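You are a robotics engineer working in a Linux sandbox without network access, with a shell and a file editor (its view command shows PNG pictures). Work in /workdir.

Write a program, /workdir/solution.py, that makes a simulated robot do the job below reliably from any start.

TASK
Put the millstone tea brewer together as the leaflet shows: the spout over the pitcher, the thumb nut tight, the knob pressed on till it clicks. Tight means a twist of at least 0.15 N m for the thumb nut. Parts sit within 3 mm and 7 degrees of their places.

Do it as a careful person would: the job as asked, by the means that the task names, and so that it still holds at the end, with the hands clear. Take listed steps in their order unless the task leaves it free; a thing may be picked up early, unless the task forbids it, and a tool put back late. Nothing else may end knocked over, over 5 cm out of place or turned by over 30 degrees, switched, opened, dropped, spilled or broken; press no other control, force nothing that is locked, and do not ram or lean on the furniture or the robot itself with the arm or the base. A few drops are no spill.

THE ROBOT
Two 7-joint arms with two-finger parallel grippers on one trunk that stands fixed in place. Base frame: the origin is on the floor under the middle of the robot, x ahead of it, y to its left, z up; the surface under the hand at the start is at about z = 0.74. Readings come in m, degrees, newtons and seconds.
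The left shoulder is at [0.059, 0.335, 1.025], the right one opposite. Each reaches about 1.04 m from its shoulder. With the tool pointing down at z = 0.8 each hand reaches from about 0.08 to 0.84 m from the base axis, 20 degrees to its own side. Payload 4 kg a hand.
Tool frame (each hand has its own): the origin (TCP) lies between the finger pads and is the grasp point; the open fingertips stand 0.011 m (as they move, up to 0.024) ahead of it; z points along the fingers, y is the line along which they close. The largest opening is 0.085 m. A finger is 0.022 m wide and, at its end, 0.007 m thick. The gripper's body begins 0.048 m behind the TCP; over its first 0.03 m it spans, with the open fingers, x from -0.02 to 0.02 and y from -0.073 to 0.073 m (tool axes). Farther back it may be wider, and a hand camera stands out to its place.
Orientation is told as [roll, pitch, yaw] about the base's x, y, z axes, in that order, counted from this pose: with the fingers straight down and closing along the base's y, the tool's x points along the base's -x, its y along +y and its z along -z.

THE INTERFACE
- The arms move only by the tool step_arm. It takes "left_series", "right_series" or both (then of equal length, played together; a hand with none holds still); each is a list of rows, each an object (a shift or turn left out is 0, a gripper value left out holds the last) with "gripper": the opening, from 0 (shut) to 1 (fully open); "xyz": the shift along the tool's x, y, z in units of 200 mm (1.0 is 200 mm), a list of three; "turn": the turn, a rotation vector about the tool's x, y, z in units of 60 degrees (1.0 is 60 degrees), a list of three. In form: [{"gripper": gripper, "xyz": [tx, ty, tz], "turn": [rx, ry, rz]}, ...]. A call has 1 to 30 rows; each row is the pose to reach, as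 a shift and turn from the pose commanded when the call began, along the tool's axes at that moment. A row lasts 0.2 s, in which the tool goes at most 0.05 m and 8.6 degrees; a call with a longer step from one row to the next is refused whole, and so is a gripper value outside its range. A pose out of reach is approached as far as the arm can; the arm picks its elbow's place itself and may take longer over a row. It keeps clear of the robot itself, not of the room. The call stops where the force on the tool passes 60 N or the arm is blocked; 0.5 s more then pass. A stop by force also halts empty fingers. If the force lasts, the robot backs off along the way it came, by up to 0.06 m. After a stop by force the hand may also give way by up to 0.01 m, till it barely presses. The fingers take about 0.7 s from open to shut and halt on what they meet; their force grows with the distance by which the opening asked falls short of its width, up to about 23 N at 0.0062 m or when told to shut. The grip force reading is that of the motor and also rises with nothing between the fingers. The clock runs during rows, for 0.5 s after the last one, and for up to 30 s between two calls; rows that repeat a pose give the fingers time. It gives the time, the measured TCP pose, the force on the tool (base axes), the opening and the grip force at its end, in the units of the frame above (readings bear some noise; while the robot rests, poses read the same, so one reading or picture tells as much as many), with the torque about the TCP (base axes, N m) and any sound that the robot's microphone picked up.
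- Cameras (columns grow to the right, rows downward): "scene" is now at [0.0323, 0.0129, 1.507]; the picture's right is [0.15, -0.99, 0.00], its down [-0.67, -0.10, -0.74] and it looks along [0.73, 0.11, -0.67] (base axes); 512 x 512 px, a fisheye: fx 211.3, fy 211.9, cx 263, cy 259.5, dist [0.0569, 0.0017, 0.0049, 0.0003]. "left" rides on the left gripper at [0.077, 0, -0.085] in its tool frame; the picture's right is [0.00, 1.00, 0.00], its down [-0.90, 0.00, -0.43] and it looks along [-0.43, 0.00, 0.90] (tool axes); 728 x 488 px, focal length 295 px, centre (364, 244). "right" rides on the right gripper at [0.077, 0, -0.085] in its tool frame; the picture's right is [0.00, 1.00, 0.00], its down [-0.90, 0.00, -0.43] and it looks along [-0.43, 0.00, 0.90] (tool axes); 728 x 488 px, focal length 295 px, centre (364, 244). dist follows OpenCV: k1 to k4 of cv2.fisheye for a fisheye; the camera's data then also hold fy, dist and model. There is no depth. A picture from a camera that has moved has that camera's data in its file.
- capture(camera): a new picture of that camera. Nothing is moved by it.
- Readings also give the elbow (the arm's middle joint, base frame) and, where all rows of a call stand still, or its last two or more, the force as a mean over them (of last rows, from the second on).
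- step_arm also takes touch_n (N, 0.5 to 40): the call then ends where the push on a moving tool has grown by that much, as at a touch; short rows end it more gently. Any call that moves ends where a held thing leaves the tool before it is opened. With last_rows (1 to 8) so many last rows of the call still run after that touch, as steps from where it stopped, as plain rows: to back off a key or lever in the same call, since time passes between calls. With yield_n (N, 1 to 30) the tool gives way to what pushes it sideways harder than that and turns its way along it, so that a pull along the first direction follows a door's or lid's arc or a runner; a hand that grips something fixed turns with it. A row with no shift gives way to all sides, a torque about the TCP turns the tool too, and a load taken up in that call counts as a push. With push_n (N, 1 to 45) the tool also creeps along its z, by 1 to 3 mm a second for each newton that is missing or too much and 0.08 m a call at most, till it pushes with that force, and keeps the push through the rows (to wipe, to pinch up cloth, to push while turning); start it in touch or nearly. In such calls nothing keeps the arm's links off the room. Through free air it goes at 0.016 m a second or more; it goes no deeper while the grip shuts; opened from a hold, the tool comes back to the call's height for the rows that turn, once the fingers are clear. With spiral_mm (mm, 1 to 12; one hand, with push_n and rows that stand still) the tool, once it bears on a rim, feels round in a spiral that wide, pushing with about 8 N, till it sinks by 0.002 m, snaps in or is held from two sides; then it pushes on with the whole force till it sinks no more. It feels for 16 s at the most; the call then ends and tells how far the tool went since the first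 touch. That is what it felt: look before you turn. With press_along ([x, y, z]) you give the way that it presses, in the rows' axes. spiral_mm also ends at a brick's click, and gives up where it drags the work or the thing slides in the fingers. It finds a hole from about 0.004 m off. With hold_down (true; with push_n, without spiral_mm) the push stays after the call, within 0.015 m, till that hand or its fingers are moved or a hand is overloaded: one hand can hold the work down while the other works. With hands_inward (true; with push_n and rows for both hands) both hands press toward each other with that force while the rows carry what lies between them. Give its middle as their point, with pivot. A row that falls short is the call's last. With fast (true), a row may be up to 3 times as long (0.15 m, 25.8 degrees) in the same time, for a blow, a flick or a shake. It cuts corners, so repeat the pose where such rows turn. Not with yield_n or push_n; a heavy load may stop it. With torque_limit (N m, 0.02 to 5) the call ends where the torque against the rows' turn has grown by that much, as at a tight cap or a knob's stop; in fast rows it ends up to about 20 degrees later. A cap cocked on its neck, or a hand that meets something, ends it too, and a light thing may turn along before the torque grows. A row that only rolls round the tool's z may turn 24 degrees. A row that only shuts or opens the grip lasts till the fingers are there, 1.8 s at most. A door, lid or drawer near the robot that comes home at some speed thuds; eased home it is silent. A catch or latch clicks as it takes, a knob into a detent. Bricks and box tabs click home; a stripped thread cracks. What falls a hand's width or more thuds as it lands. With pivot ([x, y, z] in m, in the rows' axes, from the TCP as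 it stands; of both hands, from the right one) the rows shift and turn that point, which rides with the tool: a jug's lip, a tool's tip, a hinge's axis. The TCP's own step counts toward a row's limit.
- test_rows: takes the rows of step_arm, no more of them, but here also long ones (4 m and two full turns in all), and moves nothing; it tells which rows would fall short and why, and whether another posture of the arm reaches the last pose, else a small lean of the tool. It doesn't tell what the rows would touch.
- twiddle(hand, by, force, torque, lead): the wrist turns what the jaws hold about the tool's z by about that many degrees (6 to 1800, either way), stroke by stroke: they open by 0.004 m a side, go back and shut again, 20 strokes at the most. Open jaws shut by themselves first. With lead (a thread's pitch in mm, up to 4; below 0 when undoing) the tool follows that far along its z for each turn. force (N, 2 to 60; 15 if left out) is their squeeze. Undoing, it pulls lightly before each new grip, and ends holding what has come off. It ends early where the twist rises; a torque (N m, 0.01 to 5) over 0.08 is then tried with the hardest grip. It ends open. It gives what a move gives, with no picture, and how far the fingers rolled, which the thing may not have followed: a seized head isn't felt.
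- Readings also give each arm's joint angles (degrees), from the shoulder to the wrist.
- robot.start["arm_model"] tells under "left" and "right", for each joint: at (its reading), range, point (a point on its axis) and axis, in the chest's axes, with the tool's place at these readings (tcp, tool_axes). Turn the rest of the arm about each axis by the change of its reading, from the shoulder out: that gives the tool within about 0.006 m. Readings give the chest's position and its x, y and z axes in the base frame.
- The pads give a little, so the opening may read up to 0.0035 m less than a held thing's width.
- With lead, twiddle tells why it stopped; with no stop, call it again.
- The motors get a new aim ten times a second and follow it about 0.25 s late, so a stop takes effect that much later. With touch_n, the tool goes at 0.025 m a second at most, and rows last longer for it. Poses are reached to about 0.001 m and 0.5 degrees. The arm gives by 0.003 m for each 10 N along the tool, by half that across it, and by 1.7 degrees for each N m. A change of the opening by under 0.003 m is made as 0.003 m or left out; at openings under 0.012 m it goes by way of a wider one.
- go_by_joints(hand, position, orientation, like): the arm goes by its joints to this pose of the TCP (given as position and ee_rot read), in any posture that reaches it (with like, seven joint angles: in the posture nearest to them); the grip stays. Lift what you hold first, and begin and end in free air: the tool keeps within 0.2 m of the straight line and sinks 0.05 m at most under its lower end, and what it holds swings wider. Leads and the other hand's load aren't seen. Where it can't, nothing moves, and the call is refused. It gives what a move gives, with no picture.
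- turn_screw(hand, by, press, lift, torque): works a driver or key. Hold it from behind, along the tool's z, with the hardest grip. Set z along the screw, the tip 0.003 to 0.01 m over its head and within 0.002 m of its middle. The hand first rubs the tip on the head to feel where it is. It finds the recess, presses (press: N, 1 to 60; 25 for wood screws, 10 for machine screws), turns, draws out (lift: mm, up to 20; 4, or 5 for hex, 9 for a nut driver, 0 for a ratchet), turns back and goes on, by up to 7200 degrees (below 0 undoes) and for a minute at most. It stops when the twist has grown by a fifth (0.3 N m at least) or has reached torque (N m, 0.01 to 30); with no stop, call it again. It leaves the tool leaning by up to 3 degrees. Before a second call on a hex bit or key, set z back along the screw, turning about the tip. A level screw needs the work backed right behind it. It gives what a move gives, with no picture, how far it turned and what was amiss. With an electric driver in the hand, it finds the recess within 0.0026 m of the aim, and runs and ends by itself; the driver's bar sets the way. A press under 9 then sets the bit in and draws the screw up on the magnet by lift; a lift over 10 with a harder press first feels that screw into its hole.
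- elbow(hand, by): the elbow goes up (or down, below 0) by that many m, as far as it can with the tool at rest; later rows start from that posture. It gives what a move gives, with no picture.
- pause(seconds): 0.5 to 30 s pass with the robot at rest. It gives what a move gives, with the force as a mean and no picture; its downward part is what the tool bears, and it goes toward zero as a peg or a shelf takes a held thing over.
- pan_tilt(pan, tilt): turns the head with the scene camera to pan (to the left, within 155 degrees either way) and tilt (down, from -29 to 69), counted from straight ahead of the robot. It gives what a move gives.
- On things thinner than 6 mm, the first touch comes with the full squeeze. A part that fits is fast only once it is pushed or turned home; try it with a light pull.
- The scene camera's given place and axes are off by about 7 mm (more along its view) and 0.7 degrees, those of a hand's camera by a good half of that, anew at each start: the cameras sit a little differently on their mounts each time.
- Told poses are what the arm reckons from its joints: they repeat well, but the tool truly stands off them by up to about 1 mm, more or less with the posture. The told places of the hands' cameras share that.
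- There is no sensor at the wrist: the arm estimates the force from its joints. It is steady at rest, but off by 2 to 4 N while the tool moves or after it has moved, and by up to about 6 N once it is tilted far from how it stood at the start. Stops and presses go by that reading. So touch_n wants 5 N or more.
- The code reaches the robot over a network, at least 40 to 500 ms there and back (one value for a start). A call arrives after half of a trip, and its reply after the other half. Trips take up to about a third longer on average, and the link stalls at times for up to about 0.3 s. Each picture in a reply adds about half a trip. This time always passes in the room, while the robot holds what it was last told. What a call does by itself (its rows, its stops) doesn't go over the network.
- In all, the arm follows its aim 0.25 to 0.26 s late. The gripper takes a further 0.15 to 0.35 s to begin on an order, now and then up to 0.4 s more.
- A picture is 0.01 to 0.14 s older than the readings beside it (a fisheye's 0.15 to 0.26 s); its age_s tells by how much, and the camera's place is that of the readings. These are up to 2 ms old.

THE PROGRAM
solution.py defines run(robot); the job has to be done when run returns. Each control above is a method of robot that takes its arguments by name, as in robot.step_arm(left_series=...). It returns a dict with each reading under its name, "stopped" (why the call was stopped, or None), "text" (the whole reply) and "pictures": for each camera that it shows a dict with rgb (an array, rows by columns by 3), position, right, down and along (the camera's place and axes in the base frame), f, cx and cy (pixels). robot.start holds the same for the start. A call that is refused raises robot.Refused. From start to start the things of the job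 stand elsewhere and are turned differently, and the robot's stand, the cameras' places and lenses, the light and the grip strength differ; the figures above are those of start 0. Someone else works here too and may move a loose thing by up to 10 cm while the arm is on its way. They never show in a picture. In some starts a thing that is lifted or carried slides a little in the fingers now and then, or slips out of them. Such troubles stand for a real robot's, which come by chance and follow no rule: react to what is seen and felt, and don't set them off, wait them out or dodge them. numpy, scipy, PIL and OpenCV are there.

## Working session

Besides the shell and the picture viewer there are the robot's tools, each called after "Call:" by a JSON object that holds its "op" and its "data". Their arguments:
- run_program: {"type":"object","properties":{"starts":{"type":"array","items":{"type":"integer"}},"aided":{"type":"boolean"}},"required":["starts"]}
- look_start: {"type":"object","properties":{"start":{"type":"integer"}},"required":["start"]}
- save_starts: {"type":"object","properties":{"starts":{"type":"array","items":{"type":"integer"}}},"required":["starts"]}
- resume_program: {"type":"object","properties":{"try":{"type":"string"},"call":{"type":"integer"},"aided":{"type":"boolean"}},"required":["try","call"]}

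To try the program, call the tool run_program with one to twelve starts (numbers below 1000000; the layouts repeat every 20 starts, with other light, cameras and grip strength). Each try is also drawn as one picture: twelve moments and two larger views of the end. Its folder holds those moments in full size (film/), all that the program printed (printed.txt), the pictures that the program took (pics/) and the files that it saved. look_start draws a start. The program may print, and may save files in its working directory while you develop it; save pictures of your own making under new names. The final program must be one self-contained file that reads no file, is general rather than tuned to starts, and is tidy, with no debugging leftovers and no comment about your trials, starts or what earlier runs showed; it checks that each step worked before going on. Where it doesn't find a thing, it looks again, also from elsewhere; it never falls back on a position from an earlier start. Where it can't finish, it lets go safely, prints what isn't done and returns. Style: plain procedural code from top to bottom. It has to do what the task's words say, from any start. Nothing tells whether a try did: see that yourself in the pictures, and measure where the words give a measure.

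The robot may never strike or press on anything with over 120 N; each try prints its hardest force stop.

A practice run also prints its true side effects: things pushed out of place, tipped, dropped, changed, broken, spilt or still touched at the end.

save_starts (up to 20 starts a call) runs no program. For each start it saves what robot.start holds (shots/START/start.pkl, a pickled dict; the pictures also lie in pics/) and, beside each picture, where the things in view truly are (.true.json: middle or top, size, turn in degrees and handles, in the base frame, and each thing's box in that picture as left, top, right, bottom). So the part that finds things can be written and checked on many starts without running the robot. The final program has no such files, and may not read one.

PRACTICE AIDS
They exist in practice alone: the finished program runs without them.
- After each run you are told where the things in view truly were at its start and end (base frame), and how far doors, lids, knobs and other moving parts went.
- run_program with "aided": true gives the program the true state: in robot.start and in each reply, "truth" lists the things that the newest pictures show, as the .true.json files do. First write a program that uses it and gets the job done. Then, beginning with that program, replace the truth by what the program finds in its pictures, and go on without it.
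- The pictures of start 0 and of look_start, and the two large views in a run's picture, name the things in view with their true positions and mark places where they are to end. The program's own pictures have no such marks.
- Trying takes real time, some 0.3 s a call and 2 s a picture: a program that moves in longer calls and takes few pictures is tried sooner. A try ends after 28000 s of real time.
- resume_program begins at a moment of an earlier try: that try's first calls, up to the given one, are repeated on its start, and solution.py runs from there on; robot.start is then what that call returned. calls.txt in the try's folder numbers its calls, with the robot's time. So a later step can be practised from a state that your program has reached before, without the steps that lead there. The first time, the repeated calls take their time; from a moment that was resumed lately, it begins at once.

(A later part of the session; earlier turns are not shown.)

```bash
cd /workdir && cat src/30*.py src/40*.py
```

```text
# ---------------------------------------------------------------- finding things

STANDING, LOOSE = (5, 5, 0.2, 0.05, 0.05, 10), (8, 8, 8, 20, 20, 20)
CELL = 70.0
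WORK_AREA = (150, 850, -450, 600)
LEAFLET_LEAN, LEAFLET_RULES, LEAFLET_LENGTH = 17.3, (13, 100, 187, 275), 306

# The level circles (radius, height) by which each part is first picked out.
RINGS = {
    "pillar": [(20.5, 72), (20.9, 11)], "pitcher": [(24.7, 48), (25, 6)], "cup": [(23.5, 27)],
    "bed": [(45.4, 20), (41.9, 20)], "washer": [(14.5, 3), (3.4, 5)], "nut": [(12.9, 11), (3.2, 13)],
    "bowl": [(29.8, 62), (24.7, 61)], "basket": [(28.2, 36), (21, 37)], "lid": [(29, 14)],
    "handle": [(7.2, 47), (6.7, 15)], "knob": [(10, 13)],
}


def plan_edges(views, points):
    """The mean edge field of the views, redrawn from above on a level grid of points."""
    total, count = 0, 0.5
    for view in views:
        pixels = project(view, points)
        free = cv2.erode(sample(view["free"], pixels), np.ones((5, 5)))
        field = edge_field(cv2.GaussianBlur(sample(view["image"], pixels), (0, 0), 0.7))
        total = total + free * field / (np.abs(field) + 2 * sample(view["faint"], pixels) ** 2 + 1e-6)
        count = count + free
    return (total / count).astype(np.complex64)


def match_edges(field, edges, step):
    """How well level edges (points and tangents) agree with the field, for each place of their origin."""
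    half = int(np.abs(edges[:, :2]).max() / step) + 2
    kernel = np.zeros((2 * half + 1, 2 * half + 1), np.complex64)
    col, row = np.round(edges[:, :2] / step).astype(int).T + half
    np.add.at(kernel, (row, col), -(edges[:, 3] + 1j * edges[:, 4]) ** 2 / len(edges))
    return sum(cv2.filter2D(part(field).copy(), -1, part(kernel).copy(), borderType=cv2.BORDER_CONSTANT)
               for part in (np.real, np.imag))


def peaks(score, count):
    rows, cols = np.nonzero(score >= cv2.dilate(score, np.ones((11, 11))))
    order = np.argsort(-score[rows, cols])[:count]
    return list(zip(rows[order], cols[order]))


def ramp(value, none, full):
    return np.clip((value - none) / (full - none), 0, 1)


def likeness(view, pixels, colour):
    """How well the pixels fit a kind of colour, from 0 to 1, judged against the table's white."""
    r, g, b = np.moveaxis(np.log((sample(view["rgb"], pixels) + 6) / (view["white"] + 6)), -1, 0)
    tint = np.maximum(np.maximum(r, g), b) - np.minimum(np.minimum(r, g), b)
    if colour == "wood":
        return ramp(r - g, 0.1, 0.22) * ramp((r - g) - (g - b), -0.15, 0)
    if colour == "brass":
        return ramp(g - b, 0.15, 0.3) * ramp((g - b) - (r - g), -0.05, 0.08) * ramp(r - g, -0.05, 0.03)
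    if colour == "vivid":
        return ramp(tint, 0.25, 0.45)
    shade = {"dark": ramp(g, -0.3, -0.55), "grey": ramp(g, -1.5, -1.0), "white": ramp(g, -0.7, -0.35)}[colour]
    return ramp(tint, 0.45, 0.28) * shade


def plan_colour(views, points, colour):
    """The share of the views in which each point has that kind of colour."""
    total, count = 0, 0.1
    for view in views:
        pixels = project(view, points)
        free = sample(view["free"], pixels)
        total, count = total + free * likeness(view, pixels, colour), count + free
    return (total / count).astype(np.float32)


def colour_fit(views, name, where):
    hull = SHAPES[name]["hull"][::7]
    points = apply(where, hull + 0.25 * (hull.mean(0) - hull))
    return plan_colour(views, points[None], SHAPES[name]["colour"]).mean()


def belief(views, name, where, others):
    """How sure it is that the thing stands there: about 0.7 where it does, under 0.3 where it doesn't."""
    return support(views, name, where, others) * ramp(colour_fit(views, name, where), 0.05, 0.5)


def turns_of(name, where, step):
    return [where @ pose(yaw=a) for a in np.arange(0, max(SHAPES[name]["period"], 1), step)]


def find_slab(views, name, area):
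    """The best pose for the base or the holder, and the belief in it."""
    x0, x1, y0, y1, _, top = SHAPES[name]["boxes"][0]
    points = plan_points(area, TABLE + top, 3.0)
    field = plan_edges(views, points)
    tint = cv2.blur(plan_colour(views, points, SHAPES[name]["colour"]), (9, 9))
    rim = np.array([(x0, y0, 0), (x1, y0, 0), (x1, y1, 0), (x0, y1, 0)], float)
    yaws, scores = np.arange(0, 180, 3.0), []
    for yaw in yaws:
        c = apply(pose(yaw=yaw), rim)
        scores.append(tint * match_edges(field, np.vstack([line(c[k - 1], c[k]) for k in range(4)]), 3.0))
    found = []
    for cell in peaks(np.max(scores, 0), 3):
        for flip in range(0, SHAPES[name]["period"], 180):
            guess = pose(*points[cell][:2], TABLE, yaws[np.argmax([s[cell] for s in scores])] + flip)
            fits = [refine([view], name, guess, STANDING, {}, reaches=(7, 4, 2)) for view in views]
            found.append((guess, np.mean(sorted(belief([v], name, f, {}) for v, f in zip(views, fits))[-2:])))
    return max(found, key=lambda item: item[1])


def find_leaflet(views, base):
    """The leaflet's plane, from its ruled lines: a pose at its foot with x pointing into it and z up its face."""
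    fields = [cv2.GaussianBlur(v["field"][..., None].view(np.float32) * v["free"][..., None], (0, 0), 1.5)
              for v in views]
    rules = np.array([(0, y, z) for z in LEAFLET_RULES for y in np.linspace(-160, 160, 24)])
    best, best_score = None, -1.0
    for yaw in np.arange(-80, 80.1, 1.0):
        facing = pose(*base[:3, 3], yaw)
        planes = [facing @ pose(x=x, pitch=LEAFLET_LEAN) for x in np.arange(70, 300, 3.0)]
        points, total, count = np.array([apply(plane, rules) for plane in planes]), 0, 40
        for view, field in zip(views, fields):
            pixels = project(view, points)
            along = unit(project(view, points + facing[:3, 1]) - pixels) @ [1, -1j]
            paper = likeness(view, project(view, points - 6 * planes[0][:3, 2]), "white")
            total = total - (paper * (sample(field, pixels) @ [1, 1j] * along ** 2).real).sum(1)
            count = count + sample(view["free"], pixels).sum(1)
        if (total / count).max() > best_score:
            best, best_score = planes[(total / count).argmax()], (total / count).max()
    return best, best_score


def resting_heights(name, x, y):
    """The heights at which a loose part may rest there."""
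    things, heights = WORLD["things"], [TABLE]
    u, v, _ = apply(inverse(things["base"]), [x, y, TABLE])
    if abs(u) < 110 and abs(v) < 50:
        sunk = any(np.hypot(u - centre, v) < r + 2 - SHAPES[name]["radius"] for centre, r, *_ in SHAPES["base"]["bores"])
        heights = [TABLE + (14 if sunk else 18)]
    if "holder" in things and in_box(*apply(inverse(things["holder"]), [x, y, TABLE + 1]), SHAPES["holder"]["bounds"]):
        heights = [TABLE + 18, TABLE + 26]
    return heights


def candidates(views, name, area, others):
    """Places in the area where the part may stand upright, each with the belief in it."""
    found = []
    for level in (0, 16, 26) if SHAPES[name]["radius"] < 15 else (0, 17):
        score = 0
        for radius, z in RINGS[name]:
            points = plan_points(area, TABLE + level + z, 2.0)
            tint = cv2.blur(plan_colour(views, points, SHAPES[name]["colour"]), (7, 7))
            score = score + match_edges(plan_edges(views, points), circle(radius, 0), 2.0) * tint
        cells = [c for c in peaks(score, 30)
                 if any(abs(z - TABLE - level) < 4 for z in resting_heights(name, *points[c][:2]))]
        for cell in cells[:5]:
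            z = min(resting_heights(name, *points[cell][:2]), key=lambda h: abs(h - TABLE - level))
            found.append((score[cell], pose(*points[cell][:2], z)))
    found.sort(key=lambda item: -item[0])
    fits = []
    for score, guess in found[:5]:
        if score > 0.5 * found[0][0]:
            where = search(views, name, [guess], level_grid(4, 1), others)
            where = search(views, name, turns_of(name, where, 6), np.zeros((1, 3)), {})
            where = refine(views, name, where, STANDING, others, reaches=(2.5, 1.5))
            fits.append((where, belief(views, name, where, others)))
    return fits


def overlaps(name, where, things):
    return any(apart(where, place) < RINGS[name][0][0] + RINGS[other][0][0] - 4
               for other, place in things.items() if other != name and other in RINGS)


def find_parts(views, names, area):
    """Enters those of the named parts that the views show, the surest first."""
    things = WORLD["things"]
    for name in names:
        things.pop(name, None)
    found = [(sure, name, where) for name in names for where, sure in candidates(views, name, area, things)]
    for sure, name, where in sorted(found, key=lambda item: -item[0]):
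        if sure > 0.4 and name not in things and not overlaps(name, where, things):
            things[name] = where


def unexplained(view, things, softness):
    """The view with a softened field of those edges that the known things don't account for."""
    known = np.zeros(view["free"].shape, np.uint8)
    for name, where in things.items():
        col, row = np.round(project(view, outline(view, name, where, things)[0])).astype(int).T
        known[row, col] = 1
    field = (view["field"] * view["free"] * (1 - cv2.dilate(known, np.ones((3, 3)))))[..., None].view(np.float32)
    field = cv2.GaussianBlur(field, (0, 0), softness) - 0.6 * cv2.GaussianBlur(field, (0, 0), 10)
    return dict(view, field=field.view(np.complex64)[..., 0])


def attitudes(name, step):
    """The ways a part may lie, each with its middle at the origin and its lip, spout or lug to the side."""
    return [pose(yaw=yaw, roll=tilt) @ pose(z=-SHAPES[name]["height"] / 2) for tilt in range(0, 181, step)
            for yaw in np.linspace(0, 360, int(360 / step * np.sin(np.radians(tilt))) + 1, endpoint=False)]


def is_sunk(name, where, things, play):
    """Whether a part at that pose would reach into the table or into other things by more than the play."""
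    points = apply(where, SHAPES[name]["hull"][::5])
    points += play * unit(points.mean(0) - points) + [0, 0, play / 2]
    return points[:, 2].min() < TABLE or any(in_solid(SHAPES[other], apply(inverse(place), points)).mean() > 0.04
                                             for other, place in things.items() if apart(where, place) < 170)


def sightings(views, name, centre, top):
    """Scores and poses for a part with its middle in the cell round the centre, resting no higher than top."""
    middles = centre + cube_grid(CELL / 2, 2.5)[None]
    views = [v for v in views if np.linalg.norm(camera_of(v)[:3, 3] - centre) < 450
             and sample(v["free"], project(v, middles)).mean() > 0.3]
    if len(views) < 2:
        return []
    tint = plan_colour(views, middles, SHAPES[name]["colour"])
    middles = middles[(tint > 0.3) & (apply(inverse(WORLD["leaflet"]), middles)[..., 0] < -6)]
    window, found = plan_points((-120, 121, -120, 121), 0, 2.0)[..., :2], []
    fields = [sample(v["field"], project(v, centre) + window) for v in views]
    for attitude in attitudes(name, 15):
        foot = middles[:, 2] + apply(attitude, SHAPES[name]["hull"])[:, 2].min()
        spots, score = middles[(foot > TABLE - 5) & (foot < top + 4)], 0
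        if len(spots):
            for view, field in zip(views, fields):
                points, normals = outline(view, name, pose(*centre) @ attitude, None)
                tangents = np.sqrt(balanced(normals))[:, None] * normals @ [[0, 0, 1], [0, -1, 0]]
                match = match_edges(field, np.c_[project(view, points) - project(view, centre), tangents], 2.0)
                score = score + sample(match, (project(view, spots[None]) - project(view, centre)) / 2 + 60)[0]
            found.append((score.max() / (len(views) + 0.5), pose(*spots[score.argmax()]) @ attitude))
    found.sort(key=lambda item: -item[0])
    return [item for item in found[:30] if not is_sunk(name, item[1], WORLD["things"], 5)][:10]


def settled(name, where):
    """The pose near by in which the part rests on a level surface, if there is one; else the pose as it is."""
    middle, hinge = middle_of(name, where), unit(np.cross([0, 0, 1], where[:3, 2]))
    tilts = np.round(tilt_of(where)) - tilt_of(where) + np.arange(-7, 7.1, 0.5)
    poses = [nudged(middle, np.r_[0, 0, 0, tilt * hinge]) @ inverse(middle) @ where for tilt in tilts]
    feet = [apply(m, SHAPES[name]["hull"])[:, 2].min() for m in poses]
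    best = np.argmax(feet)
    for level in TABLE, *resting_heights(name, *middle[:2, 3]):
        if 0 < best < len(tilts) - 1 and abs(feet[best] - level) < 2.2:
            return raised(poses[best], level - feet[best])
    return where


def find_fallen(views, name, area, sure):
    """Enters a part that may lie in any way and on anything, if the views show it."""
    things, found = WORLD["things"], []
    things.pop(name, None)
    strange, cloud = [unexplained(view, things, max(1.2, RINGS[name][0][0] / 14)) for view in views], obstacles(things)
    for x, y, _ in plan_points(area, 0, CELL).reshape(-1, 3) + CELL / 2:
        near = (np.abs(cloud[:, :2] - [x, y]).max(1) < CELL / 2 + 25) & (cloud[:, 2] < TABLE + 175)
        top = cloud[near, 2].max(initial=TABLE)
        for z in np.arange(TABLE, top + 30, CELL):
            found += sightings(strange, name, np.array([x, y, z + CELL / 2]), top)

    def worth(where):
        fresh = ramp(belief(strange, name, where, things), 0.05, 0.25)
        return exactness(views, name, where, things) * fresh * (not is_sunk(name, where, things, 3))

    def best_of(guesses):
        fits = sorted((refine(views, name, guess, LOOSE, things, reaches=(5, 3)) for guess in guesses), key=worth)
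        spun = [search(views, name, turns_of(name, fit, 4), np.zeros((1, 3)), things, 0.2) for fit in fits[-6:]]
        return max((refine(views, name, guess, LOOSE, things) for guess in spun), key=worth)

    if found:
        where = best_of(guess for _, guess in sorted(found, key=lambda item: -item[0])[:30])
        height = SHAPES[name]["height"]
        flipped = [where @ pose(z=z, pitch=180) for z in np.arange(height - 21, height + 22, 3)]
        turned = [search(views, name, [middle_of(name, where) @ turn], cube_grid(4, 2), things)
                  for turn in attitudes(name, 45)]
        where = best_of([where] + flipped + turned)
        dbg('fallen', name, where, worth(where), belief(strange, name, where, things))
        if worth(where) > sure:
            things[name] = settled(name, where)


# ---------------------------------------------------------------- moving the arms

DOWN = np.diag([-1.0, 1.0, -1.0, 1.0])
SIDE = {"left": 1, "right": -1}
FULL_OPENING = 85.0
HIGH = 1090.0
UPPER_ARM, FOREARM, WRIST_LENGTH, ARM_REACH = 421.0, 314.0, 310.0, 724.0
WRIST_MIDDLE = 173.0


class Trouble(Exception):
    """A step did not work."""


class Stuck(Exception):
    """The job can't be finished."""


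def call(control, **arguments):
    """Runs one of the robot's controls and keeps its readings."""
    try:
        reply = getattr(WORLD["robot"], control)(**arguments)
    except WORLD["robot"].Refused as refusal:
        raise Trouble(f"{control} was refused: {refusal}") from refusal
    if "left_position" in reply:
        WORLD["last"] = reply
    return reply


def tool_of(hand):
    roll, pitch, yaw = WORLD["last"][hand + "_ee_rot"]
    return pose(*1000 * np.array(WORLD["last"][hand + "_position"]), yaw, pitch, roll) @ DOWN


def width_of(hand):
    return 1000 * WORLD["last"][hand + "_grip_width"]


def held_pose(hand):
    return tool_of(hand) @ WORLD["load"][hand]["grip"]


def lose(name, fallen=False):
    """Notes that a part has to be looked for, and whether it may have tumbled."""
    WORLD["lost"][name] = WORLD["things"].pop(name), fallen


def note_fall(hand):
    name = WORLD["load"][hand]["name"]
    WORLD["lost"][name] = held_pose(hand), True
    del WORLD["load"][hand]


def upright(x, y, z, yaw):
    """The tool pose with the fingers straight down."""
    return pose(x, y, z, yaw) @ DOWN


def look(hand):
    call("pause", seconds=0.5)
    picture = call("capture", camera=hand)["pictures"][hand]
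    return make_view(picture, hand, tool_of(hand), width_of(hand), WORLD["load"].get(hand))


def row_for(start, goal):
    shift, turn = offset(start, goal).reshape(2, 3) @ start[:3, :3]
    return {"xyz": (shift / 200).tolist(), "turn": (turn / 60).tolist()}


def follow(hand, poses, openings=None, **options):
    """Moves through the poses, one a row. Returns the last reply; a stop ends the way."""
    for first in range(0, len(poses), 24):
        start = tool_of(hand)
        rows = [row_for(start, goal) for goal in poses[first:first + 24]]
        for row, width in zip(rows, (openings or [])[first:]):
            row["gripper"], WORLD["shut"][hand] = min(width / FULL_OPENING, 1.0), width == 0
        reply = call("step_arm", **{hand + "_series": rows}, **options)
        load = WORLD["load"].get(hand)
        if load and ("left the tool" in reply["text"] or width_of(hand) < 0.7 * load["width"]):
            note_fall(hand)
            raise Trouble(f"the {load['name']} slipped from the fingers")
        if reply["stopped"] or "out of reach" in reply["text"]:
            break
    return reply


def in_reach(hand, poses):
    """Whether the arm, from its present posture, can go through the poses."""
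    rows = [row_for(tool_of(hand), goal) for goal in poses[::-max(3, len(poses) // 25 + 1)][::-1]]
    for before, row in zip(rows, rows[1:]):
        turn = np.array(row["turn"])
        if np.linalg.norm(turn - before["turn"]) > 3:
            row["turn"] = (turn - 6 * unit(turn)).tolist()
    return "fall short" not in call("test_rows", **{hand + "_series": rows})["text"]


def between(start, goal, step=30.0, yaw_turn=None):
    """Poses from start to goal, at most step mm and 7 degrees apart, turning about the vertical by yaw_turn."""
    yaw_turn = wrap(yaw_of(goal) - yaw_of(start)) if yaw_turn is None else yaw_turn
    spin = np.r_[np.zeros(5), yaw_turn]
    rest = offset(start, nudged(goal, -spin))
    count = int(max(np.linalg.norm(rest[:3]) / step, (abs(yaw_turn) + np.linalg.norm(rest[3:])) / 7)) + 1
    return [nudged(nudged(start, rest * k / count), spin * k / count) for k in range(1, count + 1)]


def move(hand, goal, step=30.0, **options):
    return follow(hand, between(tool_of(hand), goal, step), **options)


def set_opening(hand, width):
    return follow(hand, [tool_of(hand)] * 2, [width] * 2)


def shoulder_of(hand):
    return np.array([59.0, 335.0 * SIDE[hand], 1025.0])


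def bearing_of(hand, tool):
    x, y, _ = apply(tool, [0, 0, -WRIST_LENGTH]) - shoulder_of(hand)
    return np.degrees(np.arctan2(y, x))


def winding(hand, tool):
    """How far the wrist is wound from the middle of its range at this tool pose."""
    return wrap(yaw_of(tool) - bearing_of(hand, tool) - WRIST_MIDDLE * SIDE[hand])


def yaw_for(hand, x, y, wound):
    """The yaw at which the left wrist is wound that far over the point, or the right one as its mirror image."""
    return bearing_of(hand, upright(x, y, HIGH, 0)) + (WRIST_MIDDLE + wound) * SIDE[hand]


def winding_now(hand):
    by_joint = -SIDE[hand] * WORLD["last"][hand + "_joint angles"][6]
    return by_joint + wrap(winding(hand, tool_of(hand)) - by_joint)


def angle_between(a, b, opposite):
    """The angle between the sides a and b of a triangle."""
    return np.degrees(np.arccos(np.clip((a ** 2 + b ** 2 - opposite ** 2) / (2 * a * b), -1, 1)))


def spare_reach(hand, tool):
    """By how many mm the tool pose lies within reach, with the wrist not overbent and the elbow ahead."""
    to_wrist = apply(tool, [0, 0, -WRIST_LENGTH]) - shoulder_of(hand)
    span = np.linalg.norm(to_wrist)
    bend = np.degrees(np.arccos(to_wrist @ tool[:3, 2] / span)) - angle_between(span, FOREARM, UPPER_ARM)
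    rise = np.degrees(np.arcsin(to_wrist[2] / span)) + angle_between(span, UPPER_ARM, FOREARM)
    return min(ARM_REACH - span, 3 * (span - 240), 5 * (108 - bend), 3 * (95 - rise))


def obstacles(things, without=None):
    """Points on everything that the hand has to keep off."""
    clouds = [apply(where, SHAPES[name]["cloud"]) for name, where in things.items() if name != without]
    return np.vstack(clouds + WORLD["scenery"])


def clearance(tool, boxes, cloud):
    """The least distance between boxes that ride with the tool and a cloud of points, up to 50 mm."""
    boxes, points = np.array(boxes, float), apply(inverse(tool), cloud)
    low, high = boxes[:, 0::2], boxes[:, 1::2]
    points = points[np.all((points > low.min(0) - 50) & (points < high.max(0) + 50), axis=1), None]
    gaps = np.maximum(low - points, points - high)
    return (np.linalg.norm(np.maximum(gaps, 0), axis=2) + np.minimum(gaps.max(2), 0)).min(initial=50.0)


def lowest(tool, boxes):
    return tool[2, 3] + (np.reshape(boxes, (-1, 3, 2)) * tool[2, :3, None]).min(2).sum(1).min()


def hand_boxes(width, load=None):
    boxes = finger_boxes(width) + PALM_BOXES + WRIST_BOXES
    if load:
        points = apply(load["grip"], SHAPES[load["name"]]["hull"])
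        boxes.append(np.c_[points.min(0), points.max(0)].ravel())
    return boxes


def can_stand(hand, tool, boxes, cloud, margin=13.0):
    return (spare_reach(hand, tool) > margin - 15 and lowest(tool, boxes) > TABLE + margin
            and clearance(tool, boxes, cloud) > margin)


def tracks(hand, goal, step):
    """Ways to the goal as seen from above: straight, or with the turn made on the spot, ever nearer to the robot."""
    start = tool_of(hand)
    turn = winding(hand, goal) + bearing_of(hand, goal) - winding_now(hand) - bearing_of(hand, start)
    yield [start] + between(start, goal, step, turn)
    for back in (0, 70, 140):
        via = (start[:3, 3] + goal[:3, 3]) / 2 - back * WORLD["facing"][:3, 0]
        a, b = (pose(*(via - m[:3, 3])) @ m for m in (start, goal))
        yield [start] + between(start, a, step) + between(a, b, step, turn) + between(b, goal, step)


def heights_along(hand, track, boxes, cloud, margin):
    """Heights that clear everything along a track, rising first and sinking last. A load is kept low."""
    ends, needed = (track[0][2, 3], track[-1][2, 3]), []
    for tool in track:
        levels = np.arange(min(ends) if hand in WORLD["load"] else tool[2, 3], HIGH + 20, 8)
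        levels = [*levels, *np.arange(levels[0], min(ends), -8)]
        needed.append(next((z for z in levels if can_stand(hand, at_height(tool, z), boxes, cloud, margin)), np.inf))
    needed = np.max([needed, [ends[0]] + needed[:-1], needed[1:] + [ends[1]]], axis=0)
    return np.minimum(np.maximum.accumulate(needed), np.maximum.accumulate(needed[::-1])[::-1])


def route(hand, goal, boxes):
    """The lowest clear way to the goal that the arm can follow, or None."""
    cloud, step = obstacles(WORLD["things"]), 20.0 if hand in WORLD["load"] else 35.0
    for margin in (12, 4):
        options = [(heights_along(hand, track, boxes, cloud, margin), track) for track in tracks(hand, goal, step)]
        for heights, track in sorted(options, key=lambda option: option[0].max() + 3 * len(option[1])):
            if heights.max() < np.inf:
                stops = [track[0], *map(at_height, track, heights), goal]
                way = [m for a, b in zip(stops, stops[1:]) if np.abs(offset(a, b)).max() > 0.01
                       for m in between(a, b, 1.3 * step)] or [goal]
                if in_reach(hand, way):
                    return way
    return None


def try_travel(hand, goal, opening=None):
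    """Takes the hand and its load to the goal, setting its opening on the way. False if there is no clear way."""
    make_room(hand)
    width = max(width_of(hand), 0)
    boxes = hand_boxes(width, WORLD["load"].get(hand)) + finger_boxes(width if opening is None else opening)
    way = route(hand, goal, boxes)
    if way is None:
        return False
    early = sum(apart(m, tool_of(hand)) < 0.01 for m in way[:-1])
    reply = follow(hand, way, None if opening is None else [width] * early + [opening] * (len(way) - early))
    if reply["stopped"] or np.abs(offset(tool_of(hand), goal)).max() > 6:
        raise Trouble(f"the {hand} hand did not arrive: {reply['stopped'] or 'out of reach'}")
    return True


def travel(hand, goal, opening=None):
    if not try_travel(hand, goal, opening):
        raise Trouble(f"the {hand} hand has no clear way")


def rest_pose(hand):
    return upright(310, 650 * SIDE[hand], 1000, 110 * SIDE[hand])


def make_room(hand):
    """Only one hand is over the table at a time: the other goes to rest at its side."""
    other = WORLD["working"]
    if other not in (hand, None):
        travel(other, rest_pose(other))
    WORLD["working"] = hand


def viewpoint(point, height, yaw, behind=30.0):
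    """The tool pose, that high over a point, whose camera stands that far short of the point."""
    return upright(*point[:2], point[2] + height, yaw) @ pose(x=behind - 77)


def look_from(hand, tools, opening=None, margin=13.0):
    """The view from the first of these tool poses that the hand can get to, in a list; empty if there is none."""
    boxes, cloud = hand_boxes(opening or width_of(hand), WORLD["load"].get(hand)), obstacles(WORLD["things"])
    for tool in islice((t for t in tools if can_stand(hand, t, boxes, cloud, margin)), 0, 9, 4):
        if try_travel(hand, tool, opening):
            return [look(hand)]
    return []
```

```bash
cd /workdir && cat src/50*.py src/60*.py
```

```text
# ---------------------------------------------------------------- looking over the table

PARTS = ("pillar", "pitcher", "cup", "bed", "washer", "nut", "bowl", "basket", "lid", "handle", "knob")


def area_round(where, reach):
    x, y = where[:2, 3]
    return max(x - reach, WORK_AREA[0]), min(x + reach, WORK_AREA[1]), y - reach, y + reach


def loose_parts():
    held = [load["name"] for load in WORLD["load"].values()]
    return [name for name in PARTS if name not in WORLD["done"] + held]


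def find_base():
    """Looks down from above the leaflet's top till the base and the leaflet's plane are found."""
    views = []
    for hand in HANDS:
        move(hand, at_height(tool_of(hand), HIGH - 20))
    for spots in ([("right", 450, -250), ("left", 450, 200), ("left", 400, 0)],
                  [("left", 330, 100), ("left", 520, 300), ("left", 400, 420), ("right", 480, -50)]):
        for hand, x, y in spots:
            travel(hand, upright(x, y, HIGH, yaw_for(hand, x, y, -150)))
            views.append(look(hand))
        base, sure = find_slab(views, "base", WORK_AREA)
        if sure > 0.45:
            break
    else:
        raise Trouble("the base is not in sight")
    leaflet, _ = find_leaflet(views, base)
    face = [(-4, y, z) for y in np.arange(-700, 500, 10) for z in np.linspace(0, LEAFLET_LENGTH + 6, 30)]
    WORLD["scenery"].append(apply(leaflet, face))
    WORLD.update(leaflet=leaflet, facing=pose(*base[:3, 3], yaw_of(leaflet)))
    WORLD["things"]["base"] = base
    return views


def look_over(hand, spots, height=190.0):
    """A view of each spot (a point, and how far the wrist is wound), or from as near to it as the arm gets."""
    views = []
    for spot, wound in spots:
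        inward = unit(np.array([380 - spot[0], 100 * SIDE[hand] - spot[1], 0]))
        points = [spot + pull * inward for pull in range(0, 300, 20)]
        tools = (viewpoint(point, height + lift, yaw_for(hand, *point[:2], wound), behind=60)
                 for point in points for lift in (0, 40, 80))
        views += look_from(hand, tools, FULL_OPENING, 25)
    return views


def look_round(hand, where, height):
    """Views of one place from four sides, beginning with the nearer end of the wrist's range."""
    windings = (-140, -55, 30, 115)[::1 if winding_now(hand) * SIDE[hand] < 0 else -1]
    return look_over(hand, [(where[:3, 3], wound) for wound in windings], height)


def tour(hand):
    """Views of the base and what stands round it, from several sides. A camera's first tour calibrates it."""
    stops = (-60, 180, -150), (-60, 0, -145), (-60, -220, -110), (-30, -220, -30), (-70, -60, 45), (-50, 120, 100)
    views = look_over(hand, [(apply(WORLD["facing"], [x, y * SIDE[hand], 0]), wound) for x, y, wound in stops])
    if hand not in WORLD["calibrated"]:
        calibrate(hand, views, WORLD["things"])
        WORLD["calibrated"].add(hand)
    return views


def note_clutter(views):
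    """Adds the coloured boxes that are no part of the brewer to what the hands keep off."""
    points = plan_points(area_round(WORLD["facing"], 560), TABLE + 30, 8.0)
    points = points[plan_colour(views, points, "vivid") > 0.6]
    for name, where in WORLD["things"].items():
        points = points[np.linalg.norm(points[:, :2] - where[:2, 3], axis=1) > SHAPES[name]["radius"] + 30]
    WORLD["scenery"] += [points + [0, 0, 14], points - [0, 0, 10]]


def survey():
    """Finds the base, the leaflet, the holder and the parts, and calibrates the left camera on them."""
    things, high_views = WORLD["things"], find_base()
    views = tour("left") + [view for view in high_views if view["hand"] == "left"]
    area = area_round(things["base"], 400)
    holder, sure = find_slab(views, "holder", area)
    if sure > 0.45:
        things["holder"] = refine(views, "holder", holder, STANDING, {})
    find_parts(views, PARTS, area)
    calibrate("left", views, things)
    missing = [name for name in PARTS if name not in things]
    if missing:
        find_parts(views + tour("right"), missing, area_round(things["base"], 480))
    note_clutter(views + [view for view in high_views if view["hand"] == "right"])
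    spread = cv2.convexHull(np.float32([where[:2, 3] for where in things.values()]))
    WORLD["spots"] = [p for p in plan_points(area, TABLE, 15.0).reshape(-1, 3)
                      if cv2.pointPolygonTest(spread, tuple(p[:2]), False) > 0]


def is_gone(view, name, where):
    """Whether the view should show the thing there, and doesn't."""
    things = WORLD["things"]
    if len(outline(view, name, where, things)[0]) < 80 or apart(where, camera_of(view)) > 300:
        return False
    return support([view], name, search([view], name, [where], level_grid(3, 1.5), things), things) < 0.2


def note_changes(views):
    """Loses the loose parts that most of the views miss, and tells which."""
    things = WORLD["things"]
    gone = [name for name in loose_parts()
            if name in things and sum(is_gone(view, name, things[name]) for view in views) > len(views) / 3]
    for name in gone:
        lose(name)
    return gone


def expect_no_change(views):
    gone = note_changes(views)
    if gone:
        raise Trouble(f"the {gone[0]} is not where it was")


def seek(name):
    """Looks for a part round its last place, then over the whole table, with one hand and then the other."""
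    things, views = WORLD["things"], []
    was, fallen = WORLD["lost"].pop(name, (WORLD["facing"], False))
    near, far = sorted(HANDS, key=lambda hand: hand != WORLD["working"])
    for hand, everywhere in (near, False), (near, True), (far, True):
        views += tour(hand) if everywhere else look_round(hand, at_height(was, TABLE), 215)
        area = area_round(things["base"], 450) if everywhere else area_round(was, 174)
        note_changes(views)
        find_parts(views, [name], area)
        if name in things and not fallen:
            return
        if name in things and confirm(hand, name):
            return
        find_fallen(views, name, area, 0.25)
        if name in things and confirm(hand, name):
            return


def confirm(hand, name):
    """Looks from close by how a part lies that may have tumbled. False if it isn't there after all."""
    middle = middle_of(name, WORLD["things"][name])
    find_fallen(look_round(hand, middle, 115), name, area_round(middle, CELL / 2 - 1), 0.3)
    return name in WORLD["things"]


def follow_base():
    """Finds the base anew, and with it the parts that are mounted on it."""
    things, views = WORLD["things"], tour(WORLD["working"])
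    found, _ = find_slab(views, "base", area_round(things["base"], 280))
    found = found @ pose(yaw=180 * (abs(wrap(yaw_of(found) - yaw_of(things["base"]))) > 90))
    found = refine(views, "base", found, STANDING, {}, reaches=(6, 4, 2, 1.5))
    moved = {name: found @ inverse(things["base"]) @ things[name] for name in ["base"] + WORLD["done"]}
    if support(views, "base", found, moved) > 0.45:
        things.update(moved)
    note_changes(views)


def find_what_moved(needed):
    if WORLD.pop("base moved", False):
        follow_base()
    if needed not in WORLD["things"]:
        seek(needed)
    for name in list(WORLD["lost"]):
        seek(name)
    if needed not in WORLD["things"]:
        raise Stuck(f"the {needed} is nowhere in sight")


def begin(robot):
    for shape in SHAPES.values():
        prepare_shape(shape)
    WORLD.update(robot=robot, last=robot.start, mount={hand: np.eye(4) for hand in HANDS}, calibrated=set(),
                 things={}, lost={}, load={}, scenery=[np.zeros((0, 3))], facing=np.eye(4), working=None, done=[],
                 shut=dict.fromkeys(HANDS, False))


# ---------------------------------------------------------------- choosing grasps

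# For each part: what it goes on, its seat there, how deep it enters, how high on it the fingertips go,
# and its width between the pads. "girths" are the heights at which leaning fingers can take it, "wall" is
# the radius of a wall that it is taken by, "shun" the angle that the pads keep from its lip, spout or lug,
# and "proud" how high it rests before it is screwed or pressed home.
FITS = {
    "pillar": dict(on="base", seat=pose(SOCKET_X, 0, 8), depth=10, tips=52, width=41.0, girths=[71]),
    "pitcher": dict(on="base", seat=pose(PITCHER_X, 0, 14, -90), depth=4, tips=14, width=48.6, girths=[22], shun=45),
    "cup": dict(on="base", seat=pose(CUP_X, 0, 14), depth=4, tips=12, width=47.6, girths=[26]),
    "bed": dict(on="pillar", seat=pose(z=74), depth=22, tips=8, width=5.6, girths=[], wall=43.5, shun=60),
    "washer": dict(on="bed", seat=pose(z=6), depth=16, tips=0.8, width=28.7, girths=[]),
    "nut": dict(on="washer", seat=pose(z=5), depth=11, tips=2, width=25.7, girths=[9], proud=6.1),
    "bowl": dict(on="washer", seat=pose(yaw=180), depth=18, tips=36, width=59.7, girths=[42, 26], shun=50),
    "basket": dict(on="bowl", seat=pose(z=34), depth=28, tips=29.3, width=56.2, girths=[33]),
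    "lid": dict(on="basket", seat=pose(z=30), depth=7.5, tips=8.5, width=57.5, girths=[11.5]),
    "handle": dict(on="bowl", seat=pose(LUG_X, 0, 40), depth=13.7, tips=32, width=14.2, girths=[43]),
    "knob": dict(on="lid", seat=pose(z=16), depth=8, tips=6, width=19.6, girths=[13.5], proud=1.2),
}
PLAY = 18.0


def seat_of(name):
    return WORLD["things"][FITS[name]["on"]] @ FITS[name]["seat"]


def obstacles_at_turn_of(name):
    """What the hand will have to keep off once all earlier parts are in place."""
    things = dict(WORLD["things"])
    for earlier in PARTS[:PARTS.index(name)]:
        things[earlier] = things[FITS[earlier]["on"]] @ FITS[earlier]["seat"]
    return obstacles(things, name)


def straight_grasps(name):
    """Tool poses, in the part's frame, by which it is taken along its axis."""
    fit = FITS[name]
    z, wall = fit["tips"] + reach_of_tips(fit["width"]), fit.get("wall", 0)
    options = [pose(yaw=yaw) @ upright(0, y, z, 0) for yaw in range(0, 360, 10) for y in {-wall, wall}]
    return [g for g in options if abs(g[0, 1]) <= np.cos(np.radians(fit.get("shun", 0))) + 1e-6 or g[0, 3] < -1]


def leaning_grasps(name, where):
    """Tool poses, in the part's frame, that lean about a level line along which the fingers close."""
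    fit, heading = FITS[name], np.degrees(np.arctan2(where[1, 2], where[0, 2]))
    yaws = heading + np.arange(0, 360, 180 if 6 < tilt_of(where) < 174 else 30)
    pads = [pose(x, 0, bite - reach_of_tips(fit["width"]))
            for x, bite in [(0, 10), (0, 4), (3, 3), (-3, 3), (7.5, 4), (-7.5, 4)]]
    options = [inverse(where) @ pose(*apply(where, [0, 0, z]), yaw, lean) @ DOWN @ pad for pad in pads
               for z in fit["girths"] for yaw in yaws for lean in (20, -20, 35, -35, 45, -45, 55, -55)]
    return [g for g in options if clearance(g, hand_boxes(fit["width"] + 7), SHAPES[name]["cloud"]) > 1.5]


def merit(hand, tool, width, cloud):
    """How well the hand can work at this pose; -inf where it can't."""
    boxes, wound = hand_boxes(width), abs(winding(hand, tool))
    spare = min(spare_reach(hand, tool), spare_reach(hand, raised(tool, 70)))
    if spare < 0 or wound > 160 or lowest(tool, boxes) < TABLE + 0.5:
        return -np.inf
    room = clearance(tool, boxes, cloud[cloud[:, 2] > lowest(tool, boxes)])
    if room < 1.5:
        return -np.inf
    return min(room, 20) + min(room, 8) + min(spare, 50) / 4 - max(0, wound - 120) / 4


def plan_mounting(name):
    """The best hand and grasp for taking the part to its seat, and the turn at which it goes there; or None."""
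    where, cloud, width = WORLD["things"][name], obstacles(WORLD["things"], name), FITS[name]["width"]
    best, best_score, known = None, -np.inf, {}
    for hand, grasp in product(HANDS, straight_grasps(name)):
        taking = favour(hand, where @ grasp) + merit(hand, where @ grasp, width + PLAY, cloud)
        for yaw in range(0, 360, SHAPES[name]["period"] or 10) if taking > -np.inf else ():
            tool = seat_of(name) @ pose(yaw=yaw) @ grasp
            key = hand, tuple(np.round(tool, 2).ravel())
            if key not in known:
                known[key] = merit(hand, tool, width + 10, cloud) - abs(winding(hand, tool)) / 100
            score = taking + known[key] - abs(winding(hand, tool) - winding(hand, where @ grasp)) / 40
            if score > best_score:
                best, best_score = (hand, grasp, pose(yaw=yaw)), score
    return best


def favour(hand, tool):
    """A bonus for the hand that is at work, and a penalty for a grasp like one that has failed."""
    failed = sum(other == hand and np.abs(offset(tool, tried)).max() < 25 for other, tried in WORLD["failed"])
    return 3 * (hand == WORLD["working"]) + 6 * (hand in WORLD["calibrated"]) - 12 * failed


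def footing(name, tool, grip):
    """How a part held so can be set on the table: upright if the hand allows it, else on its side; or None."""
    for attitude in pose(), tool @ pose(pitch=97) @ grip, tool @ pose(pitch=-97) @ grip:
        points = apply(attitude, SHAPES[name]["hull"])
        place = pose(*-middle_of(name, attitude)[:2, 3], TABLE - points[:, 2].min()) @ attitude
        if tilt_of(place) < 90 and lowest(place @ inverse(grip), hand_boxes(FITS[name]["width"])) > TABLE - 1.5:
            return place
    return None


def plan_moving(name):
    """The best hand and grasp for moving the part to a free spot and righting it; or None."""
    where, cloud, width = WORLD["things"][name], obstacles(WORLD["things"], name), FITS[name]["width"]
    straight, leaning = straight_grasps(name), leaning_grasps(name, where)
    costs = [tilt_of(where) / 4] * len(straight) + list(np.linspace(12, 30, len(leaning)))
    best, best_score = None, -np.inf
    for hand, (grasp, cost) in product(HANDS, zip(straight + leaning, costs)):
        tool = where @ grasp
        score = favour(hand, tool) + merit(hand, tool, width + PLAY, cloud) - cost
        if score > best_score and lowest(tool, hand_boxes(width)) > TABLE + 0.5:
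            place = footing(name, tool, inverse(grasp))
            if place is not None and score - tilt_of(place) > best_score:
                best, best_score = (hand, grasp), score - tilt_of(place)
    return best


def is_in_the_way(name):
    """Whether a loose part lies on the base, or will be hard to get at once the earlier parts are in place."""
    where, cloud = WORLD["things"][name], obstacles_at_turn_of(name)
    x, y, _ = apply(inverse(WORLD["things"]["base"]) @ where, SHAPES[name]["hull"]).T
    if np.any((np.abs(x) < 106) & (np.abs(y) < 46)):
        return True
    return tilt_of(where) > 6 or all(merit(hand, where @ grasp, FITS[name]["width"] + PLAY, cloud) < 20
                                     for hand, grasp in product(HANDS, straight_grasps(name)))


# ---------------------------------------------------------------- taking parts

def view_from_above(hand, hover, opening=None):
    """A view with the camera nearly over what lies under the hover pose, if the hand can stand there."""
    tools = (raised(hover @ pose(x=-back), lift) for back in (60, 40, 20, 0) for lift in range(0, 120, 15))
    return look_from(hand, tools, opening)


def view_from_hover(hand, hover, opening=None):
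    """A view from the hover pose, or from as much higher as it takes to be clear."""
    views = look_from(hand, (raised(hover, lift) for lift in range(0, 100, 10)), opening)
    if not views:
        travel(hand, hover, opening)
    return views or [look(hand)]


def relocate(views, name):
    """Measures a thing anew near its last place. False if it isn't there."""
    things = WORLD["things"]
    was, period = things[name], SHAPES[name]["period"]
    where = search(views, name, [was], level_grid(4, 0.8), things)
    slack = (5, 5, 0.2, 0.01, 0.01, 3 if period or tilt_of(was) > 6 else 0.01)
    where = best_fit(views, name, turns_within(where, 10 * bool(period), 2.5), slack, things, reaches=(2.5, 1.5))
    dbg('relocate', name, where, support(views, name, where, things), offset(was, where)[[0,1,5]], te(name, where))
    if support(views, name, where, things) < 0.35 or is_gone(views[-1], name, where):
        return False
    things[name] = at_height(where, was[2, 3])
    return True


def fit_in_hand(view, name, grip):
    """The pose in the fingers that fits the picture best, near the given one."""
    tool = view["tool"]
    if "wall" in FITS[name]:
        guesses, slack = [tool @ pose(yaw=a) @ grip for a in (0, -2, 2, -4, 4)], (5, 5, 5, 5, 15, 10)
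    else:
        guesses, slack = [tool @ grip], (3, 1, 3, 1, 15, 3 if SHAPES[name]["period"] else 0.01)
    return inverse(tool) @ best_fit([view], name, guesses, slack, {}, axes=tool[:3, :3])


def backed(tool, by):
    """The tool pose moved up by that much, along the faces of the pads."""
    return pose(*by * unit([0, 0, 1] - tool[2, 1] * tool[:3, 1])) @ tool


def depth_of_grasp(tool, name):
    """How far the fingers reach below the top of the part."""
    top = apply(WORLD["things"][name], SHAPES[name]["hull"])[:, 2].max()
    return top - lowest(tool, finger_boxes(FITS[name]["width"]))


def reach_for(hand, name, grasp):
    """Looks at the part from close by and lowers the open fingers round it."""
    things, opening = WORLD["things"], FITS[name]["width"] + PLAY
    if hand not in WORLD["calibrated"]:
        tour(hand)
    tool = things[name] @ grasp
    depth = depth_of_grasp(tool, name)
    WORLD["failed"].append((hand, tool))
    hover = upright(*backed(tool, depth + 18)[:3, 3], yaw_of(tool))
    views = view_from_above(hand, at_height(hover, max(hover[2, 3], TABLE + 130)), opening)
    expect_no_change(views)
    views += view_from_hover(hand, backed(tool, depth + 18), opening)
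    expect_no_change(views[-1:])
    if not relocate(views, name):
        lose(name)
        raise Trouble(f"the {name} is not where it was")
    tool = things[name] @ grasp
    move(hand, backed(tool, depth + 8), 15)
    if move(hand, backed(tool, 4), 5, touch_n=8)["stopped"]:
        raise Trouble(f"the fingers met something beside the {name}")
    move(hand, tool, 2)
    if np.abs(offset(tool_of(hand), tool)).max() > 3:
        raise Trouble(f"the {hand} hand does not get to the {name}")
    WORLD["failed"].pop()


def pick(hand, name, grasp):
    """Takes the part, notes how it sits in the fingers and lifts it a little."""
    things, fit = WORLD["things"], FITS[name]
    reach_for(hand, name, grasp)
    tool = things[name] @ grasp
    set_opening(hand, 0)
    if abs(width_of(hand) - fit["width"]) > 3.5:
        WORLD["failed"].append((hand, tool))
        lose(name, fallen=True)
        raise Trouble(f"the fingers did not close on the {name}")
    view = look(hand)
    across = view["tool"][:3, 1]
    centred = pose(*across * offset(tool, view["tool"])[:3].dot(across)) @ things.pop(name)
    slack = (1, 1, 0.05, 0.05, 0.05, 2 if SHAPES[name]["period"] else 0.01)
    grip = inverse(view["tool"]) @ refine([view], name, centred, slack, {}, reaches=(3, 2))
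    seen = fit_in_hand(view, name, grip)
    WORLD["load"][hand] = dict(name=name, grip=seen if "wall" in fit else grip, seen=seen, width=width_of(hand),
                               exact=exactness([view], name, view["tool"] @ seen, {}))
    dbg('grip', name, width_of(hand), offset(inverse(grasp), grip), offset(grip, seen), WORLD["load"][hand]["exact"], tool)
    if move(hand, raised(tool_of(hand), 16), 8)["stopped"]:
        raise Trouble(f"the {name} did not come up with the hand")


def check_grip(hand, view):
    """Takes note if the part has slid in the fingers."""
    load, tool = WORLD["load"][hand], view["tool"]
    name = load["name"]

    def exact(grip):
        return exactness([view], name, tool @ grip, {})

    seen = fit_in_hand(view, name, load["seen"])
    if exact(seen) < 0.8 * load["exact"]:
        shifts = np.array([x * tool[:3, 0] + z * tool[:3, 2] for x in range(-4, 5) for z in np.arange(-4, 18, 0.5)])
        yaws = range(-12, 13, 4) if SHAPES[name]["period"] else [0]
        guesses = [search([view], name, [tool @ pose(yaw=yaw, pitch=pitch) @ load["seen"]], shifts, {}, 0.2)
                   for yaw, pitch in product(yaws, (0, -5, 5, -10, 10))]
        slid = max((fit_in_hand(view, name, inverse(tool) @ guess) for guess in guesses), key=exact)
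        dbg('SLIDE?', offset(load["seen"], slid), exact(slid), exact(seen))
        if exact(slid) > exact(seen) + 0.08:
            seen = slid
    before, now = (project(view, apply(tool @ grip, SHAPES[name]["hull"])) for grip in (load["seen"], seen))
    dbg('check', name, width_of(hand), offset(load["seen"], seen), np.linalg.norm(now - before, axis=1).max(), exact(load['seen']), exact(seen), te(name, tool @ load['grip']))
    if "wall" in FITS[name] or np.linalg.norm(now - before, axis=1).max() > 2.0:
        load.update(grip=seen @ inverse(load["seen"]) @ load["grip"], seen=seen)
```

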